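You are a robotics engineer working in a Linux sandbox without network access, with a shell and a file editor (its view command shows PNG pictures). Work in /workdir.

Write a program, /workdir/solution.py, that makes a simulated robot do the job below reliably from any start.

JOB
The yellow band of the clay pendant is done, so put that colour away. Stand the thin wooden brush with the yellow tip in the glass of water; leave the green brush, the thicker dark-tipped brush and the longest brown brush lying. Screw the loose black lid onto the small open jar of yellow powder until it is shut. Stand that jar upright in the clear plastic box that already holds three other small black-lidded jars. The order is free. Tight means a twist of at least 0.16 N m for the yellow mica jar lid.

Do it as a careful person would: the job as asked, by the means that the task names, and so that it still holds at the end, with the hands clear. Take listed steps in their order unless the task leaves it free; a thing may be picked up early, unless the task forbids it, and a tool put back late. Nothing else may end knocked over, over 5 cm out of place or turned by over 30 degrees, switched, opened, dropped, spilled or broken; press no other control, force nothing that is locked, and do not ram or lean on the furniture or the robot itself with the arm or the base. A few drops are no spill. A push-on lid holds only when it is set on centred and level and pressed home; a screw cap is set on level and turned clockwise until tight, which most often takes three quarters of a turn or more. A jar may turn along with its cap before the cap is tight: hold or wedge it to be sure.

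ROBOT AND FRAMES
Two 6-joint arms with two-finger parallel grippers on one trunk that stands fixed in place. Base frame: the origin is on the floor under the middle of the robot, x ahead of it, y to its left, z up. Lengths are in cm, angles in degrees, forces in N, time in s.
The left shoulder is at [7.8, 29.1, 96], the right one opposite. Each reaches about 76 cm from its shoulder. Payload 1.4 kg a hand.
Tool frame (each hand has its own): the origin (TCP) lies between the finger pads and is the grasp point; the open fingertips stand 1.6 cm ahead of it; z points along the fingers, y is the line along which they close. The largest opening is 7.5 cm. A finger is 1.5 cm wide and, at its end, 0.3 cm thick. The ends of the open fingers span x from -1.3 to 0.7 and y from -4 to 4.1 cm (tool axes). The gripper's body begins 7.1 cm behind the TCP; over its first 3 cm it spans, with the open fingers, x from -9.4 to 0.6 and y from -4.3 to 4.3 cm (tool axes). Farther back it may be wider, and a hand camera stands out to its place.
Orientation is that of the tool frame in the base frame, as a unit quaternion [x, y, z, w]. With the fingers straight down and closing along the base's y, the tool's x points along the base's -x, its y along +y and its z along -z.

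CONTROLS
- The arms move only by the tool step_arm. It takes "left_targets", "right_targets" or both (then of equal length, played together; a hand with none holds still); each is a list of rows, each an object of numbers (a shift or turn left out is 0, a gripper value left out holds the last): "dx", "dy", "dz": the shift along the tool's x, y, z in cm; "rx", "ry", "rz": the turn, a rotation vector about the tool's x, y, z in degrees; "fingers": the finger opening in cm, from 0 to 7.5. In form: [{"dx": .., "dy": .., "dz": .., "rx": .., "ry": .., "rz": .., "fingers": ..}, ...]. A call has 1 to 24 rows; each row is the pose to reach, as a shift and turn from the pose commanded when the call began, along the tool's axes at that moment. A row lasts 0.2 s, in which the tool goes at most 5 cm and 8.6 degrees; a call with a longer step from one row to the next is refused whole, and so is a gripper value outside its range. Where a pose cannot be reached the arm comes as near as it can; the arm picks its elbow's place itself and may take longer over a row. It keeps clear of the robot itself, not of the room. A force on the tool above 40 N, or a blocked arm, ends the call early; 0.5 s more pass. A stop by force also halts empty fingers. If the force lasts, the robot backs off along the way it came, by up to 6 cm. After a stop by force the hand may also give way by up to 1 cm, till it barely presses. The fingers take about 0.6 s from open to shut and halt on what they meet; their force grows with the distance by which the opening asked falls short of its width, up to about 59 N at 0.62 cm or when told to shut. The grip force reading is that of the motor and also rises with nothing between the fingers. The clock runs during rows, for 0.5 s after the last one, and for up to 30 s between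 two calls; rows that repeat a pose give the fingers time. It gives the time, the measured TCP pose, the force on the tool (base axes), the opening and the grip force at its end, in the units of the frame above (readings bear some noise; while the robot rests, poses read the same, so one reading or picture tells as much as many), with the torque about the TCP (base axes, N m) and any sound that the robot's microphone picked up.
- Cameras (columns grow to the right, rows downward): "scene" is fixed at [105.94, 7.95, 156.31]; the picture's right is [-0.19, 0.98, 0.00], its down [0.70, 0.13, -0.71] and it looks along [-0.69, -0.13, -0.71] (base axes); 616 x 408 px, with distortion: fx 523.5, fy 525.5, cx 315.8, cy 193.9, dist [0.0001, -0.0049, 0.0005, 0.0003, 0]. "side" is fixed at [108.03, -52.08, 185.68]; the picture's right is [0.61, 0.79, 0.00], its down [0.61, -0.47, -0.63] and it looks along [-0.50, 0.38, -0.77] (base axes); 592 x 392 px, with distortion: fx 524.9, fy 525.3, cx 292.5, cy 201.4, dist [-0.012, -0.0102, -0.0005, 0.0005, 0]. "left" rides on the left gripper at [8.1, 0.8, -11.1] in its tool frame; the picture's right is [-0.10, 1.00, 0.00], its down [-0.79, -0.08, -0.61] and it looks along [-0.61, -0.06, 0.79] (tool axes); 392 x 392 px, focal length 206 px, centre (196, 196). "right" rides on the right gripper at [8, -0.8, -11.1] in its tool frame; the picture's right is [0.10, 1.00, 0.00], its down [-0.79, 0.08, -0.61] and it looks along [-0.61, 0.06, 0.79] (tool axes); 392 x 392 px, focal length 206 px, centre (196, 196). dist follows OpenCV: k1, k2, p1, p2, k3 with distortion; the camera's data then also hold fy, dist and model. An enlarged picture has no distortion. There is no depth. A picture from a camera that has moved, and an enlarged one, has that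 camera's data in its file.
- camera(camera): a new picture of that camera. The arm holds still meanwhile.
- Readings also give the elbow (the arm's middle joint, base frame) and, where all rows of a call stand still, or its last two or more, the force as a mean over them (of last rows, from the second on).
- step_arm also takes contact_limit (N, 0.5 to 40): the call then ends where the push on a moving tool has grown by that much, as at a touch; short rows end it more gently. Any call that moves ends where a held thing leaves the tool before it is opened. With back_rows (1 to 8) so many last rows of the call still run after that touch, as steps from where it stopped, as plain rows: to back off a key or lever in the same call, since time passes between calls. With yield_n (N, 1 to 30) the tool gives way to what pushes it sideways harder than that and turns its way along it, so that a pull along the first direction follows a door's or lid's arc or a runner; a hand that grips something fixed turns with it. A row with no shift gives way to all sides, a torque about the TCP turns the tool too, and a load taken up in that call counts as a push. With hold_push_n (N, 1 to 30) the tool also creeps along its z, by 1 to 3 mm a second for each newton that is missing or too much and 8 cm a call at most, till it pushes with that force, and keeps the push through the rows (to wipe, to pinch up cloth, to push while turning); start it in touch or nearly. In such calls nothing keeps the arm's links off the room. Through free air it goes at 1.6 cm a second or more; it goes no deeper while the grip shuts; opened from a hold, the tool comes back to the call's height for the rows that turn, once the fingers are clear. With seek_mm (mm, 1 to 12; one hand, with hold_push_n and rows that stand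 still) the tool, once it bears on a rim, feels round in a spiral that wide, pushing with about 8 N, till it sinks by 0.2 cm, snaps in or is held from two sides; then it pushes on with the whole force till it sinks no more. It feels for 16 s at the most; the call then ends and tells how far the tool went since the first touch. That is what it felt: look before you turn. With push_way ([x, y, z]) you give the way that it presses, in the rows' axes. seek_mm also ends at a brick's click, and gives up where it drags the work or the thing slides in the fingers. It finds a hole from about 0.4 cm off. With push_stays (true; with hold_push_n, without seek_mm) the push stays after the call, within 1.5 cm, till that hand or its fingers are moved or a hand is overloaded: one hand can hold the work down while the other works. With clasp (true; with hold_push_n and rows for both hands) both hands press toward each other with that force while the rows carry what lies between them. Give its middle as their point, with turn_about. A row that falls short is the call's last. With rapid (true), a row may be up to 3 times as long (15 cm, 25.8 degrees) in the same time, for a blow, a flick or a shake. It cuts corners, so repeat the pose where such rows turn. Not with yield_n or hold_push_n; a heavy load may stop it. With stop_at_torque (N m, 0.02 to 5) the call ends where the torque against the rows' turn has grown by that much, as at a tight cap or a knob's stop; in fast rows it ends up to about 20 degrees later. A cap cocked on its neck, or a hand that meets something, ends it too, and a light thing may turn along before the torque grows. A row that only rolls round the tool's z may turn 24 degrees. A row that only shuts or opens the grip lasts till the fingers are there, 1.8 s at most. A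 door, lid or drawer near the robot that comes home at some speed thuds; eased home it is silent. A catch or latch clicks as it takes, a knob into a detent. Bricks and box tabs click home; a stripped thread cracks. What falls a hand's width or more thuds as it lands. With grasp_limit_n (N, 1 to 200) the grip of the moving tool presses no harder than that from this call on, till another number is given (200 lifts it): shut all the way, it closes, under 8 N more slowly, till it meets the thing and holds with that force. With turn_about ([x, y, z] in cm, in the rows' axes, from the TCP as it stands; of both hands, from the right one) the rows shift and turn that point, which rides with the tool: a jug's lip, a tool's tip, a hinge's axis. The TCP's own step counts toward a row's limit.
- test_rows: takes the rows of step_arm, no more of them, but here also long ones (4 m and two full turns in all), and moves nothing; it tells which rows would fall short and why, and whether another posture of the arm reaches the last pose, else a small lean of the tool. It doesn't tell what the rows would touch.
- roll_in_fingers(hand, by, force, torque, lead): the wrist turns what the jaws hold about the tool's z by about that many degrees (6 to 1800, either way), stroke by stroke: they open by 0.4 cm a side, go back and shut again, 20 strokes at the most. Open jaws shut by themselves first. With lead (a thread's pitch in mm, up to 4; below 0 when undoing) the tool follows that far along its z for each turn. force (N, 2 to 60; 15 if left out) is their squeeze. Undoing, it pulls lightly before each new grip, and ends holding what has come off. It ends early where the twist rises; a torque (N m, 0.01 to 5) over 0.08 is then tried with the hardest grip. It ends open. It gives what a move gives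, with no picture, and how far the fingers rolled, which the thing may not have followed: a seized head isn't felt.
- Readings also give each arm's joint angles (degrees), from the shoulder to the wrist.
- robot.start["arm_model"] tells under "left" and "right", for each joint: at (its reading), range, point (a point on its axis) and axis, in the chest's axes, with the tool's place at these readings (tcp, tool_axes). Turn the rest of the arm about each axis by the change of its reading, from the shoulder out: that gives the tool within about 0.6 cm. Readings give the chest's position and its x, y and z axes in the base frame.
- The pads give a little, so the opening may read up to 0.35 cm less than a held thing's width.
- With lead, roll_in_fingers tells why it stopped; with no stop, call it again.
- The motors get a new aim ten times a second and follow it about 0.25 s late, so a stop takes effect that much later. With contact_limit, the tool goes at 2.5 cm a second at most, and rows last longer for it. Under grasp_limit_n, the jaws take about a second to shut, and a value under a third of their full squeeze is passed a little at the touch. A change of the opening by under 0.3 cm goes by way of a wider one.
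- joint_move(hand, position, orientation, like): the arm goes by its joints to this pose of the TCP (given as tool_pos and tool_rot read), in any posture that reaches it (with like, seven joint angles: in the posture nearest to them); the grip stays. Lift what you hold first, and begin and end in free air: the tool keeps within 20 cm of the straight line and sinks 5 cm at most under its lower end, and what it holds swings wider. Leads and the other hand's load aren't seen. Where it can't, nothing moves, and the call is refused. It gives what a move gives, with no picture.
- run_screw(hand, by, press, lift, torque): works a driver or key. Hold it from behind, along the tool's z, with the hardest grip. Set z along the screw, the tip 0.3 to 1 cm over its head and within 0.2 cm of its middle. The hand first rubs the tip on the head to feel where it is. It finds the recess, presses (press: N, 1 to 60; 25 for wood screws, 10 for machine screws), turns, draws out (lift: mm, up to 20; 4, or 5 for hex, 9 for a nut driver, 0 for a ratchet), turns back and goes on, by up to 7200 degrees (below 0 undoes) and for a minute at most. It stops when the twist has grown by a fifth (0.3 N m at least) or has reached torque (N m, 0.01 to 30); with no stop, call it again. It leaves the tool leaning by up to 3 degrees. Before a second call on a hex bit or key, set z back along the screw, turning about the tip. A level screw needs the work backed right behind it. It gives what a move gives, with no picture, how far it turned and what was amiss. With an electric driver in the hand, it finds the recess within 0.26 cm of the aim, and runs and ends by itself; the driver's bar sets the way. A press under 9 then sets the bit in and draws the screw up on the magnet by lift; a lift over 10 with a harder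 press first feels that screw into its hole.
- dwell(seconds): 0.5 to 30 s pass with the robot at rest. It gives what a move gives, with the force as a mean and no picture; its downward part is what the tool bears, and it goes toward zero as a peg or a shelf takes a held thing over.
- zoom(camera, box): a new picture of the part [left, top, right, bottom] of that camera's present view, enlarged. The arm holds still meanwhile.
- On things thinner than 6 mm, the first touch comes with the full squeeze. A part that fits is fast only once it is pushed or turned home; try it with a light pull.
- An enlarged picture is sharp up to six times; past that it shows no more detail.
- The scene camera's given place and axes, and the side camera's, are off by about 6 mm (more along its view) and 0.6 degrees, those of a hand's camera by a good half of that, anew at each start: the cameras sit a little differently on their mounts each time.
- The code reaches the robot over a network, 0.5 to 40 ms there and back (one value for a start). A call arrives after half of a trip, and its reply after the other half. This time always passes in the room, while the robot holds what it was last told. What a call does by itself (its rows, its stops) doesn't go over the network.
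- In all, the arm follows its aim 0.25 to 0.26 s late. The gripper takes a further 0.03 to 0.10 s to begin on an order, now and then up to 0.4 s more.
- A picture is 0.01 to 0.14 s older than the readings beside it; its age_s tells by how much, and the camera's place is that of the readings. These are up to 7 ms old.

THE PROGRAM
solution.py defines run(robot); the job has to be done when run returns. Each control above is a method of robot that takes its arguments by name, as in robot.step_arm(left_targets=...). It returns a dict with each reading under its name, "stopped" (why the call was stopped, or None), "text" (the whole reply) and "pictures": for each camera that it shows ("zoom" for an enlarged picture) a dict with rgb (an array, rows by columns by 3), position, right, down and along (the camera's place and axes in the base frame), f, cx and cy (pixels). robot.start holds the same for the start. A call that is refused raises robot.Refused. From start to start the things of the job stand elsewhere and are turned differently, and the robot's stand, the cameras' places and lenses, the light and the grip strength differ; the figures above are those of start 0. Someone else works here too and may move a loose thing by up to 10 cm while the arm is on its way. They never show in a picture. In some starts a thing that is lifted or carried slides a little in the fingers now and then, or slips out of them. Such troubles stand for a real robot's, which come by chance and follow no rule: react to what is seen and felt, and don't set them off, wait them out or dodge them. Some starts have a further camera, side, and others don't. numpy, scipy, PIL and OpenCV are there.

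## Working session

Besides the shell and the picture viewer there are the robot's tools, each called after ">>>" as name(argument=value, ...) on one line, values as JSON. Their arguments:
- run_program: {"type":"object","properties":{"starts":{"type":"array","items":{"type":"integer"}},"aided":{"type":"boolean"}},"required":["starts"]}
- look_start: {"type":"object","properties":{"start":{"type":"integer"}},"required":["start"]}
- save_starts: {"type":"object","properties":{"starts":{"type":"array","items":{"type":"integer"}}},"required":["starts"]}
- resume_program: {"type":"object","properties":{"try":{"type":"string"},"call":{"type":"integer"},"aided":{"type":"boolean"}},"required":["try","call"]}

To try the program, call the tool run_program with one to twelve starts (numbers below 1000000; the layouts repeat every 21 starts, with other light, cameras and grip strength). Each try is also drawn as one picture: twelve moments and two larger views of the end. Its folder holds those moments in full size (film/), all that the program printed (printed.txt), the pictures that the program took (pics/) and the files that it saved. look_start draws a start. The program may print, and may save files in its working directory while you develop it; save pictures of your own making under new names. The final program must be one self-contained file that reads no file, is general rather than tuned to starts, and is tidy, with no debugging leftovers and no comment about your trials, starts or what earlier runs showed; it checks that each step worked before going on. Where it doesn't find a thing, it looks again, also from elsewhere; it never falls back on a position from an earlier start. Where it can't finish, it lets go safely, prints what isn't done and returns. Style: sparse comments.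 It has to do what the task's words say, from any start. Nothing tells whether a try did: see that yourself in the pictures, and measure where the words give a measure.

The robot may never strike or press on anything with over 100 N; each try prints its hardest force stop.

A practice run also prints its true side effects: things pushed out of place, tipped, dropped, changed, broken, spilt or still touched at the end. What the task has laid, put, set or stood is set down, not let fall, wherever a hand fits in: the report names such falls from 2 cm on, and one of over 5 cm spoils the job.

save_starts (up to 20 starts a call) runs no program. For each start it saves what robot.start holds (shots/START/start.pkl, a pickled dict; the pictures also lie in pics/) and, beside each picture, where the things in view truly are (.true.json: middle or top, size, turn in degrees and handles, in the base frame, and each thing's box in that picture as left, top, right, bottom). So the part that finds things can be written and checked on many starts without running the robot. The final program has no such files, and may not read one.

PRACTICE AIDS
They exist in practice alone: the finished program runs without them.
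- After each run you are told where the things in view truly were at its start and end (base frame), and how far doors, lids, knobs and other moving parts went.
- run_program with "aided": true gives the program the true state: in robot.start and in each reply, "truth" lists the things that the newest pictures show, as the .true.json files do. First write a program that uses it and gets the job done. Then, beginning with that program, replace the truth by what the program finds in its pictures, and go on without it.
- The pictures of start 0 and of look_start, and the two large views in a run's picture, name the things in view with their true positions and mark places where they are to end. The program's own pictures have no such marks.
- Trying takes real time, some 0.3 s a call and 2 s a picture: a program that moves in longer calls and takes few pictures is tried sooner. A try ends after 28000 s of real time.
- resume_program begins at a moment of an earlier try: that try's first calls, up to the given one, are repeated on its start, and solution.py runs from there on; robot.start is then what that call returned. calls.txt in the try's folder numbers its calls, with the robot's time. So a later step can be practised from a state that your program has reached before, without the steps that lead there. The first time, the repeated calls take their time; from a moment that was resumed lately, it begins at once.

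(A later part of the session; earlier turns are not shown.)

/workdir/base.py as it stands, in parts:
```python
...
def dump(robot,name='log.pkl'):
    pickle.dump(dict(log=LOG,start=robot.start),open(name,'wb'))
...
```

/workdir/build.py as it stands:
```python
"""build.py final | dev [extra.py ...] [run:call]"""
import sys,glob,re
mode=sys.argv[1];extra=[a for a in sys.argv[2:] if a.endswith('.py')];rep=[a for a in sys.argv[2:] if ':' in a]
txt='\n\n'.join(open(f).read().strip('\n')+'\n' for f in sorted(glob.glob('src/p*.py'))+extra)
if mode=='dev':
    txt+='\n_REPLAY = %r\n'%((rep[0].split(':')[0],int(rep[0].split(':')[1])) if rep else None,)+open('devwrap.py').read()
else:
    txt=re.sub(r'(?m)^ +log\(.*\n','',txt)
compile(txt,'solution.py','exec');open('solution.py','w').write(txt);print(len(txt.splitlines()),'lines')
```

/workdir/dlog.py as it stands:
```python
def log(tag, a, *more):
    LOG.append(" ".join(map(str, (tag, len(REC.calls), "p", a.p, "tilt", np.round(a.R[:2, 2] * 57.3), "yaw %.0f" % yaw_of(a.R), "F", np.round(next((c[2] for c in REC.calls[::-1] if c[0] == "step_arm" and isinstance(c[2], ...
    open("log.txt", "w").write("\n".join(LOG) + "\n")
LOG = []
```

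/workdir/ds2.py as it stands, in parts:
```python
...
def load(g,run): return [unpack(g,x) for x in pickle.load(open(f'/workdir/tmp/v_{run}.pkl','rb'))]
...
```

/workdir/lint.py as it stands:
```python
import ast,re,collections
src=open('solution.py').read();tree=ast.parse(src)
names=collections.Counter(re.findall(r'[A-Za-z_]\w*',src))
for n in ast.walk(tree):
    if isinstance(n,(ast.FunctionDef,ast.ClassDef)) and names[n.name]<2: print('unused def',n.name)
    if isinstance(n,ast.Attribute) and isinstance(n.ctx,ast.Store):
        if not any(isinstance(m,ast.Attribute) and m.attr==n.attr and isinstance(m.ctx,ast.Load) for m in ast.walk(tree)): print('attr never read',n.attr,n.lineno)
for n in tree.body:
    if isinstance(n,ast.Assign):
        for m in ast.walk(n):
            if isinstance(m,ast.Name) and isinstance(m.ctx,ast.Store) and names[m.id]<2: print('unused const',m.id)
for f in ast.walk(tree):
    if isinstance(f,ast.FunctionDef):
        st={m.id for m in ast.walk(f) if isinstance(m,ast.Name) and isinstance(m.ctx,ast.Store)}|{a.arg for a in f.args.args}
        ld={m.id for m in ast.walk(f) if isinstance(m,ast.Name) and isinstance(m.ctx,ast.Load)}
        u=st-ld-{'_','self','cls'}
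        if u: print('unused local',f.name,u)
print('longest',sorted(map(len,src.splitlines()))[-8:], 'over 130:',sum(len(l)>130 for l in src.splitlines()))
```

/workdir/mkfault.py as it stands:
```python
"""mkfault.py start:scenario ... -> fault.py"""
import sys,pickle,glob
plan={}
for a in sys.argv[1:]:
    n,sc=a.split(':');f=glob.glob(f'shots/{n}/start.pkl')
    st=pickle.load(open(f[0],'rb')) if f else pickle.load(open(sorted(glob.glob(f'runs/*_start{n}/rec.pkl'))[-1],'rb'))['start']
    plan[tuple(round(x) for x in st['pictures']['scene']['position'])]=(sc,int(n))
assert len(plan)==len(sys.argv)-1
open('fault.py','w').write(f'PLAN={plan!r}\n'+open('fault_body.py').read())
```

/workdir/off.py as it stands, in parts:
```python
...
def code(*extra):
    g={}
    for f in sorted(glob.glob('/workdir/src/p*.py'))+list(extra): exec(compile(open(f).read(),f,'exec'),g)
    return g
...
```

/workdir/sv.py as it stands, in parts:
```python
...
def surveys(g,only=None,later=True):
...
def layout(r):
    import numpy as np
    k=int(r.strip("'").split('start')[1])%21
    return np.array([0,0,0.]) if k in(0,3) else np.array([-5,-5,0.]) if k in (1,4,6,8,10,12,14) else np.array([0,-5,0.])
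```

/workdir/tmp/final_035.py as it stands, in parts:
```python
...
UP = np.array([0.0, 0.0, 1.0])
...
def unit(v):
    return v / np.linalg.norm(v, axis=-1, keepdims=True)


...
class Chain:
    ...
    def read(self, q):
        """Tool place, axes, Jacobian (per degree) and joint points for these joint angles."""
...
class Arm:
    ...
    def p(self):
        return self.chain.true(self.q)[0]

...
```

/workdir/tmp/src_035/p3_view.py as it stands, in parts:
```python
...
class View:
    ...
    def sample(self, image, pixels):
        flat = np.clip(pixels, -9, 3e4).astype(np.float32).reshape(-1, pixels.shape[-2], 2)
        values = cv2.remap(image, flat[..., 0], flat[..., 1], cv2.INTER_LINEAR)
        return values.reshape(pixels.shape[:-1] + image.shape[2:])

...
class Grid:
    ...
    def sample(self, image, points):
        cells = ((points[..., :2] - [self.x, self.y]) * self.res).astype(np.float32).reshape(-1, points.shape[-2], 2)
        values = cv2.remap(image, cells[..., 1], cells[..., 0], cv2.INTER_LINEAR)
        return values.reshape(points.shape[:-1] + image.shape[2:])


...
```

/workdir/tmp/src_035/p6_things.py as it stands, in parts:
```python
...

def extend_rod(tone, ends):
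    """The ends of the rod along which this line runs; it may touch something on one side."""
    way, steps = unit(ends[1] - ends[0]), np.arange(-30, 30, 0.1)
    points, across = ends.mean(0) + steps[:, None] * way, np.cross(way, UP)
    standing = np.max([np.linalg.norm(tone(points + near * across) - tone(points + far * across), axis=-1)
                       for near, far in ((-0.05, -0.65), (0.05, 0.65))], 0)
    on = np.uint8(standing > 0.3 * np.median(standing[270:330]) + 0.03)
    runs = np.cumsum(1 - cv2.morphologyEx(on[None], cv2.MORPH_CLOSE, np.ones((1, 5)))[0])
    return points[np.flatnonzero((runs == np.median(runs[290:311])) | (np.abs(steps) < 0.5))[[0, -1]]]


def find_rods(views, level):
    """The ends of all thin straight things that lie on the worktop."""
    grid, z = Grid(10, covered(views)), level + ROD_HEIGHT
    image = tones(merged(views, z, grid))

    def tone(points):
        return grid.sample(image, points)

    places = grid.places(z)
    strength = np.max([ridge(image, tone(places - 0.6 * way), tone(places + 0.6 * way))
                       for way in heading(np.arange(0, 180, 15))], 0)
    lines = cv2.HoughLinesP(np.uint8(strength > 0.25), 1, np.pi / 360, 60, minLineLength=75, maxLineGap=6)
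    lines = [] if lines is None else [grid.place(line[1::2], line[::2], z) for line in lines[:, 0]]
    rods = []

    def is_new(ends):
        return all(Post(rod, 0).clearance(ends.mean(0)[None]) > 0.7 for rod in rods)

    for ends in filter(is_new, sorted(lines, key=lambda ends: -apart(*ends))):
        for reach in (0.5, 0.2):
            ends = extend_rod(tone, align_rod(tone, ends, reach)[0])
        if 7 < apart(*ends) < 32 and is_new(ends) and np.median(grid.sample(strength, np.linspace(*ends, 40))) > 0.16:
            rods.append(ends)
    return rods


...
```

View /workdir/tmp/o.png

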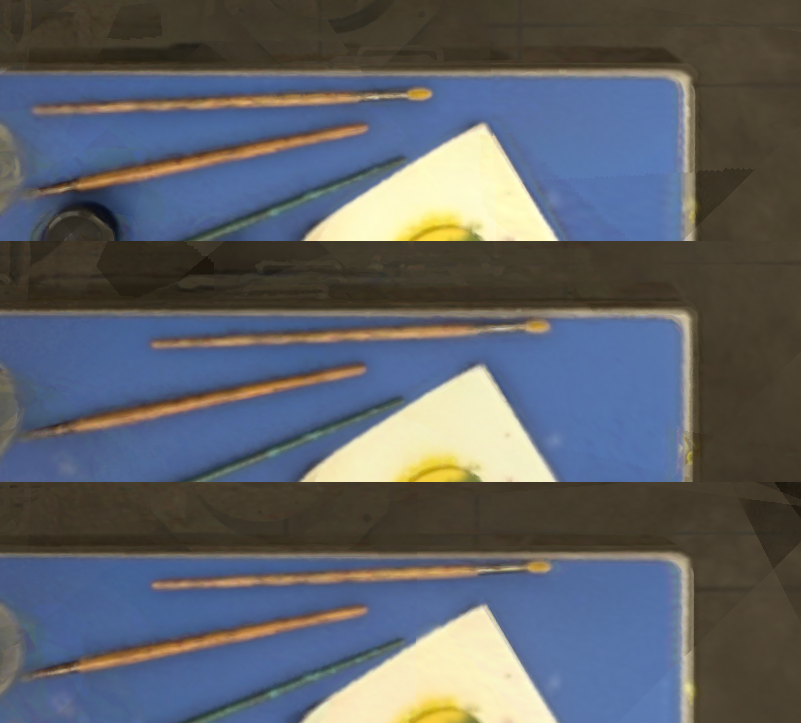

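```bash
cd /workdir && python3 - <<'EOF'
f='src/p6_things.py';s=open(f).read()
a=s.index('def extend_rod');b=s.index('def find_rods')
s=s[:a]+'''def extend_rod(tone, ends):
    """The ends of the rod along which this line runs; it may touch something on one side."""
    way, steps = unit(ends[1] - ends[0]), np.arange(-30, 30, 0.1)
    points, across = ends.mean(0) + steps[:, None] * way, np.cross(way, UP)
    near, far = (np.array([tone(points + side * offset * across) for side in (-1, 1)]) for offset in (0.05, 0.65))
    ground = np.median(far[:, 270:330], 1)[:, None]
    standing = np.minimum(np.linalg.norm(near - far, axis=-1).max(0), 2 * np.linalg.norm(near - ground, axis=-1).min(0))
    on = np.uint8(standing > 0.3 * np.median(standing[270:330]) + 0.03)
    runs = np.cumsum(1 - cv2.morphologyEx(on[None], cv2.MORPH_CLOSE, np.ones((1, 5)))[0])
    return points[np.flatnonzero((runs == np.median(runs[290:311])) | (np.abs(steps) < 0.5))[[0, -1]]]


'''+s[b:]
open(f,'w').write(s)
EOF
cat > t36.py <<'EOF'
import off,sv,numpy as np,sys,multiprocessing as mp,glob,os,ds,cv2
def job(only):
    cv2.setNumThreads(1)
    g=off.code();g['log']=lambda *a:None
    o={};exec(open('tmp/final_035.py').read(),o)
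    out=[]
    for name,views,level,t in sv.surveys(g,only=[only]):
        row=[name]
        for c in (o,g):
            rods=c['find_rods'](views,level);keep=c['find_rods'];c['find_rods']=lambda *a:rods
            row.append((rods,c['find_brush'](views,level)));c['find_rods']=keep
        out.append(row)
    return out
if __name__=='__main__':
    names=list(ds.RUNS)+[os.path.basename(f)[2:-4] for f in sorted(glob.glob('tmp/v_0[3-9]*.pkl'))]
    with mp.Pool(min(os.cpu_count(),6)) as p: rows=[r for o in p.map(job,names) for r in o]
    import pickle;pickle.dump(rows,open('tmp/rods.pkl','wb'))
    same=0;changes=[]
    for name,(r0,b0),(r1,b1) in rows:
        if (b0 is None)!=(b1 is None) or b0 is not None and np.abs(b0-b1).max()>0.15: print(name,None if b0 is None else b0[:,:2].ravel(),None if b1 is None else b1[:,:2].ravel())
        else: same+=1
    print('same brush',same,'of',len(rows))
EOF
nproc; time python3 t36.py
```

```text
2
036_start2''''' None [35.23 27.6  36.02  7.61]
same brush 53 of 54
real	0m48.884s
user	1m33.267s
sys	0m2.888s
```

```bash
cd /workdir && cat > t37.py <<'EOF'
import off,sv,cv2,numpy as np
g=off.code();g['log']=lambda *a:None
np.set_printoptions(precision=2,linewidth=200)
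for name,views,level,t in list(sv.surveys(g,only=['036_start2']))[1:4]:
    grid,z=g['Grid'](10,g['covered'](views)),level+0.45
    image=g['tones'](g['merged'](views,z,grid));tone=lambda p:grid.sample(image,p)
    for ends in g['find_rods'](views,level):
        if abs(ends[:,0].mean()-35.6)<0.6:
            way,steps=g['unit'](ends[1]-ends[0]),np.arange(-30,30,0.1)
            points,across=ends.mean(0)+steps[:,None]*way,np.cross(way,g['UP'])
            near,far=(np.array([tone(points+side*o*across) for side in(-1,1)]) for o in (0.05,0.65))
            ground=np.median(far[:,270:330],1)[:,None]
            k=np.flatnonzero((points[:,1]>23.5)&(points[:,1]<31))[::4]
            print(name,ends[:,:2].ravel());print(points[k,1]);print(np.linalg.norm(near-far,axis=-1).max(0)[k],np.median(np.linalg.norm(near-far,axis=-1).max(0)[270:330]));print(np.linalg.norm(near-ground,axis=-1).min(0)[k])
EOF
python3 t37.py
```

```text
036_start2' [36.07  7.52 34.97 34.79]
[23.55 23.95 24.35 24.75 25.15 25.55 25.95 26.35 26.75 27.15 27.55 27.95 28.35 28.75 29.15 29.55 29.95 30.35 30.75]
[0.76 0.62 0.6  0.63 0.71 0.64 0.57 0.83 1.03 0.9  0.35 0.63 0.61 0.65 0.68 0.65 0.61 0.6  0.59] 0.925236
[0.55 0.45 0.49 0.57 0.69 0.66 0.59 0.78 0.97 0.83 0.33 0.16 0.2  0.21 0.2  0.19 0.2  0.21 0.21]
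036_start2' [35.3  -4.39 35.22 20.21]
[23.51 23.91 24.31 24.71 25.11 25.51 25.91 26.31 26.71 27.11 27.51 27.91 28.31 28.71 29.11 29.51 29.91 30.31 30.71]
[0.56 0.71 0.62 0.53 0.54 0.59 0.64 0.78 1.12 0.94 0.33 0.63 0.61 0.64 0.67 0.65 0.62 0.59 0.6 ] 0.54883075
[0.3  0.2  0.21 0.26 0.28 0.24 0.13 0.3  0.68 0.51 0.24 0.46 0.48 0.48 0.47 0.46 0.46 0.48 0.49]
036_start2'' [36.11  7.45 35.27 28.24]
[23.54 23.94 24.34 24.74 25.14 25.54 25.94 26.34 26.74 27.14 27.54 27.94 28.34 28.74 29.14 29.54 29.93 30.33 30.73]
[0.81 0.66 0.45 0.44 0.44 0.43 0.43 0.58 0.91 0.88 0.38 0.5  0.58 0.6  0.59 0.58 0.6  0.57 0.62] 0.9347768
[0.86 0.7  0.48 0.46 0.47 0.47 0.45 0.6  0.96 0.94 0.47 0.23 0.19 0.15 0.16 0.17 0.18 0.19 0.18]
036_start2''' [36.03  7.46 35.02 34.54]
[23.6  24.   24.4  24.8  25.2  25.6  26.   26.4  26.8  27.2  27.6  28.   28.4  28.79 29.19 29.59 29.99 30.39 30.79]
[0.81 0.63 0.57 0.48 0.49 0.45 0.48 0.84 1.   0.8  0.39 0.58 0.62 0.64 0.63 0.61 0.6  0.61 0.62] 0.9820057
[0.75 0.63 0.58 0.5  0.5  0.47 0.5  0.89 1.05 0.89 0.22 0.16 0.19 0.19 0.21 0.2  0.21 0.22 0.21]
```

```bash
cd /workdir && sed -i 's/max(0), 2 \* np.linalg.norm(near - ground/max(0), np.linalg.norm(near - ground/' src/p6_things.py && python3 t36.py && cat > t38.py <<'EOF'
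import pickle,numpy as np,sv
np.set_printoptions(precision=1,suppress=True,linewidth=200)
rows=pickle.load(open('tmp/rods.pkl','rb'))
ref={'thick':((39.2,14.5),-79),'green':((42.4,16.7),-69),'long':((44.9,-0.8),-7),'needle':((51.8,18.8),-32)}
for key,(c,yaw) in ref.items():
    w=np.array([np.cos(np.radians(yaw)),np.sin(np.radians(yaw))]);n=np.array([-w[1],w[0]])
    for k,lab in ((1,'old'),(2,'new')):
        E=[];miss=0
        for row in rows:
            o=np.array(c)+sv.layout(row[0])[:2]
            hit=[np.sort((r[:,:2]-o)@w) for r in row[k][0] if np.abs((r[:,:2]-o)@n).max()<1 and abs((r[:,:2].mean(0)-o)@w)<6]
            if hit: E.append(hit[0])
            else: miss+=1
        E=np.array(E);print(key,lab,'missed',miss,'ends',np.percentile(E[:,0],[0,10,50,90,100]),np.percentile(E[:,1],[0,10,50,90,100]))
print('rods',sum(len(r[1][0]) for r in rows),sum(len(r[2][0]) for r in rows))
EOF
python3 t38.py
```

```text
036_start2' None [35.24 27.6  36.07  7.62]
036_start2'' None [35.3  27.49 36.1   7.5 ]
036_start2''' None [35.29 27.45 36.    7.46]
036_start2'''' None [35.19 27.85 36.04  7.86]
036_start2''''' None [35.22 27.5  36.05  7.52]
same brush 49 of 54
thick old missed 0 ends [-9.2 -9.  -8.9 -8.8 -8.7] [ 7.5  8.   8.4  9.1 10. ]
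thick new missed 0 ends [-9.2 -9.  -8.9 -8.8 -8.5] [7.5 8.1 8.5 8.9 9.6]
green old missed 0 ends [-13.9 -13.8 -13.7 -13.5 -13.4] [8.8 9.  9.1 9.3 9.8]
green new missed 0 ends [-14.  -13.7 -13.4  -8.9  -7.1] [8.8 8.9 9.1 9.2 9.7]
long old missed 5 ends [-17.6 -16.3 -14.  -12.2  -4.1] [13.6 13.7 13.9 14.2 14.4]
long new missed 3 ends [-17.6 -16.6 -14.  -13.9  -3. ] [ 9.2 13.6 13.8 14.1 14.5]
needle old missed 0 ends [-6.7 -6.4 -6.3 -6.1 -5.8] [4.6 5.  6.  6.4 7.4]
needle new missed 0 ends [-6.7 -6.4 -6.3 -6.1 -5.9] [4.4 4.5 4.8 5.8 6.2]
rods 413 412
```

```bash
cd /workdir && python3 mkfault.py 2:brush,0,6,0 10:brush,0,5,0 && python3 build.py dev dlog.py fault.py
```

```text
1896 lines
```

>>> run_program(starts=[2,10], aided=true)

```text
start 2: the program ran to its end; ended at 458 s after 297 calls; force stops 0; side effects: none; picture: runs/037_start2/film.png
truly, at the start (base frame, cm): round paint brush middle [36.2, 11.5, 80.4], turned 92.0 degrees; water cup top [39.5, -1.9, 80.7], turned -90.0 degrees; yellow mica jar middle [46.1, 10.6, 81.8], turned 161.0 degrees; clear pigment box top [63.9, -20.6, 80.1], turned -116.0 degrees; short paint brush middle [39.2, 9.5, 80.4], turned -79.0 degrees; brush water glass middle [39.5, -1.8, 83.9], turned -90.0 degrees; thin paint brush middle [42.4, 11.7, 80.4], turned -69.0 degrees; yellow mica jar lid middle [43.0, 4.0, 80.8], turned -90.0 degrees; paper scrap middle [43.7, 21.5, 80.3], its own corners [[37.3, 24.0, 80.7], [43.1, 14.7, 81.3], [50.2, 18.9, 80.8], [44.3, 28.4, 80.4]], 100% lying open; oval clay pendant middle [45.0, 22.3, 80.3], turned -60.0 degrees; silicone mat middle [48.5, 12.4, 80.1], turned -90.0 degrees; long paint brush middle [44.9, -5.8, 80.5], turned -7.0 degrees; needle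 tool middle [51.8, 13.8, 80.5], turned -32.0 degrees; bead pot lid middle [52.2, 6.6, 81.2], turned 67.0 degrees; glitter pot lid middle [47.9, -2.1, 80.9], turned -70.0 degrees; order form middle [37.1, -28.2, 80.0], its own corners [[30.6, -14.0, 80.1], [29.6, -41.9, 80.0], [43.6, -42.4, 80.0], [44.6, -14.5, 80.0]], 100% lying open
truly, at the end (base frame, cm): round paint brush middle [42.3, -4.0, 88.6], turned 142.0 degrees; water cup top [39.5, -1.9, 80.6], turned -90.0 degrees; yellow mica jar middle [67.0, -18.6, 81.8], turned -148.0 degrees; clear pigment box top [63.9, -20.6, 80.1], turned -116.0 degrees; order form middle [37.1, -28.2, 80.0], its own corners [[30.6, -14.0, 80.1], [29.6, -41.9, 80.0], [43.6, -42.4, 80.0], [44.6, -14.5, 80.0]], 100% lying open; clay scrap middle [49.0, -29.4, 84.6], turned 168.0 degrees; clear plastic bag middle [48.8, -29.3, 84.5]; clay scrap middle [48.8, -29.6, 83.9], turned -124.0 degrees; paper scrap middle [43.7, 21.5, 80.3], its own corners [[37.3, 24.0, 80.7], [43.1, 14.7, 81.3], [50.2, 18.9, 80.8], [44.3, 28.4, 80.4]], 100% lying open; oval clay pendant middle [45.0, 22.3, 80.3], turned -60.0 degrees; clay scrap middle [49.2, -29.3, 83.2], turned -170.0 degrees; clay scrap middle [48.7, -29.6, 82.4], turned -138.0 degrees; purple mica jar lid middle [50.3, 29.9, 83.0], turned 92.0 degrees; clay scrap middle [49.0, -29.5, 81.5], turned -164.0 degrees; packing slip middle [47.4, -24.8, 80.0], its own corners [[42.7, -13.7, 80.0], [38.9, -33.3, 80.0], [52.1, -35.9, 80.0], [55.9, -16.3, 80.0]], 100% lying open; clay scrap middle [48.9, -29.5, 80.7], turned -150.0 degrees
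MOVED brush [35.63 27.59 80.35 36.43  7.6  80.35]
The brush is not seen where it was; looking again.
calls 297

start 10: the program ran to its end; ended at 540 s after 349 calls; force stops 0; side effects: none; picture: runs/037_start10/film.png
truly, at the start (base frame, cm): round paint brush middle [31.2, 11.5, 80.4], turned 92.0 degrees; water cup top [34.5, -1.9, 80.7], turned -90.0 degrees; yellow mica jar middle [41.1, 10.5, 81.8], turned 161.0 degrees; clear pigment box top [58.9, -20.6, 80.1], turned -116.0 degrees; short paint brush middle [34.2, 9.5, 80.4], turned -79.0 degrees; brush water glass middle [34.5, -1.8, 83.9], turned -90.0 degrees; thin paint brush middle [37.4, 11.7, 80.4], turned -69.0 degrees; yellow mica jar lid middle [38.0, 4.0, 80.8], turned -90.0 degrees; paper scrap middle [38.7, 21.5, 80.3], its own corners [[32.3, 24.0, 80.7], [38.1, 14.7, 81.3], [45.2, 18.9, 80.8], [39.3, 28.4, 80.4]], 100% lying open; long paint brush middle [39.9, -5.8, 80.5], turned -7.0 degrees; oval clay pendant middle [40.0, 22.3, 80.3], turned -60.0 degrees; silicone mat middle [43.5, 12.3, 80.1], turned -90.0 degrees; glitter pot lid middle [42.9, -2.1, 80.9], turned -70.0 degrees; order form middle [32.1, -28.2, 80.0], its own corners [[25.6, -14.0, 80.1], [24.6, -41.9, 80.0], [38.6, -42.4, 80.0], [39.6, -14.5, 80.0]], 100% lying open; needle tool middle [46.8, 13.8, 80.5], turned -32.0 degrees; glitter pot middle [42.9, -2.1, 80.6], turned -70.0 degrees
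truly, at the end (base frame, cm): round paint brush middle [36.5, -4.7, 88.7], turned 128.0 degrees; water cup top [34.5, -1.9, 80.6], turned -90.0 degrees; yellow mica jar middle [62.2, -18.8, 81.8], turned -10.0 degrees; clear pigment box top [58.9, -20.6, 80.1], turned -116.0 degrees; order form middle [32.1, -28.2, 80.0], its own corners [[25.6, -14.0, 80.1], [24.6, -41.9, 80.0], [38.6, -42.4, 80.0], [39.6, -14.5, 80.0]], 100% lying open; clay scrap middle [44.0, -29.4, 84.6], turned 168.0 degrees; clear plastic bag middle [43.8, -29.3, 84.5]; clay scrap middle [43.8, -29.6, 83.9], turned -124.0 degrees; clay scrap middle [44.2, -29.3, 83.2], turned -170.0 degrees; clay scrap middle [43.7, -29.6, 82.4], turned -138.0 degrees; purple mica jar lid middle [45.3, 29.9, 83.0], turned 92.0 degrees; paper scrap middle [38.7, 21.5, 80.3], its own corners [[32.3, 24.0, 80.7], [38.1, 14.7, 81.3], [45.2, 18.9, 80.8], [39.3, 28.4, 80.4]], 100% lying open; oval clay pendant middle [40.0, 22.3, 80.3], turned -60.0 degrees; clay scrap middle [44.0, -29.5, 81.5], turned -164.0 degrees; clay scrap middle [43.9, -29.5, 80.7], turned -150.0 degrees; packing slip middle [42.4, -24.8, 80.0], its own corners [[37.7, -13.7, 80.0], [33.9, -33.3, 80.0], [47.1, -35.9, 80.0], [50.9, -16.3, 80.0]], 100% lying open
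MOVED brush [30.75 26.44 80.51 31.5   6.46 80.51]
The brush is not seen where it was; looking again.
calls 349
```

```bash
cd /workdir && python3 build.py final && python3 lint.py && cp solution.py tmp/final_038.py && grep -c -E "^ +log\(|pickle|open\(|truth|_REPLAY|PLAN" solution.py; grep -n "#" solution.py | grep -v -- "-----" | cut -c1-140; awk '{print $1, $2}' runs/037_start10/log.txt | tr '\n' ';' | cut -c1-900
```

```text
1693 lines
unused local rim_edges {'view'}
longest [124, 124, 124, 124, 124, 125, 125, 125] over 130: 0
0
12:WORKTOP = 80.0                      # nominal; the survey measures it
13:AREA = (22.0, 78.0, -46.0, 46.0)    # part of the worktop that is searched: x from, to, y from, to
20:APEX = np.array([0.63, 0.0, 1.48])  # the corner of a fingertip, in the tool frame
85:    # spread of: six joint zeros, wrist sag (2), mounting place, camera place, camera turn
1060:# viewpoints of the hands: x, y, z, yaw, tilt
1070:LID_GRIP, BODY_GRIP = -0.45, 0.9    # how far the grasp point lies under a thing's top
survey 60;brush seen;approach brush;brush down;brush grip;INJECTED brush;approach lid;in hand;approach jar;twist 96;twist 97;twist 98;seated 99;in hand;in hand;approach jar;twist 109;twist 110;twist 111;seated 112;in hand;in hand;approach jar;twist 122;twist 123;twist 124;seated 125;in hand;in hand;approach jar;twist 139;twist 140;twist 141;seated 142;in hand;in hand;foot 157;turn 159;foot 165;turn 167;foot 173;turn 175;foot 180;turn 181;foot 187;turn 188;berth 192;in hand;set down;stands 204;approach jar;box likeness;approach box;in hand;set down;stands 229;brush seen;approach brush;survey 284;brush seen;approach brush;brush down;brush grip;approach glass;swung 300;in glass;leaning 349;survey 349;
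```

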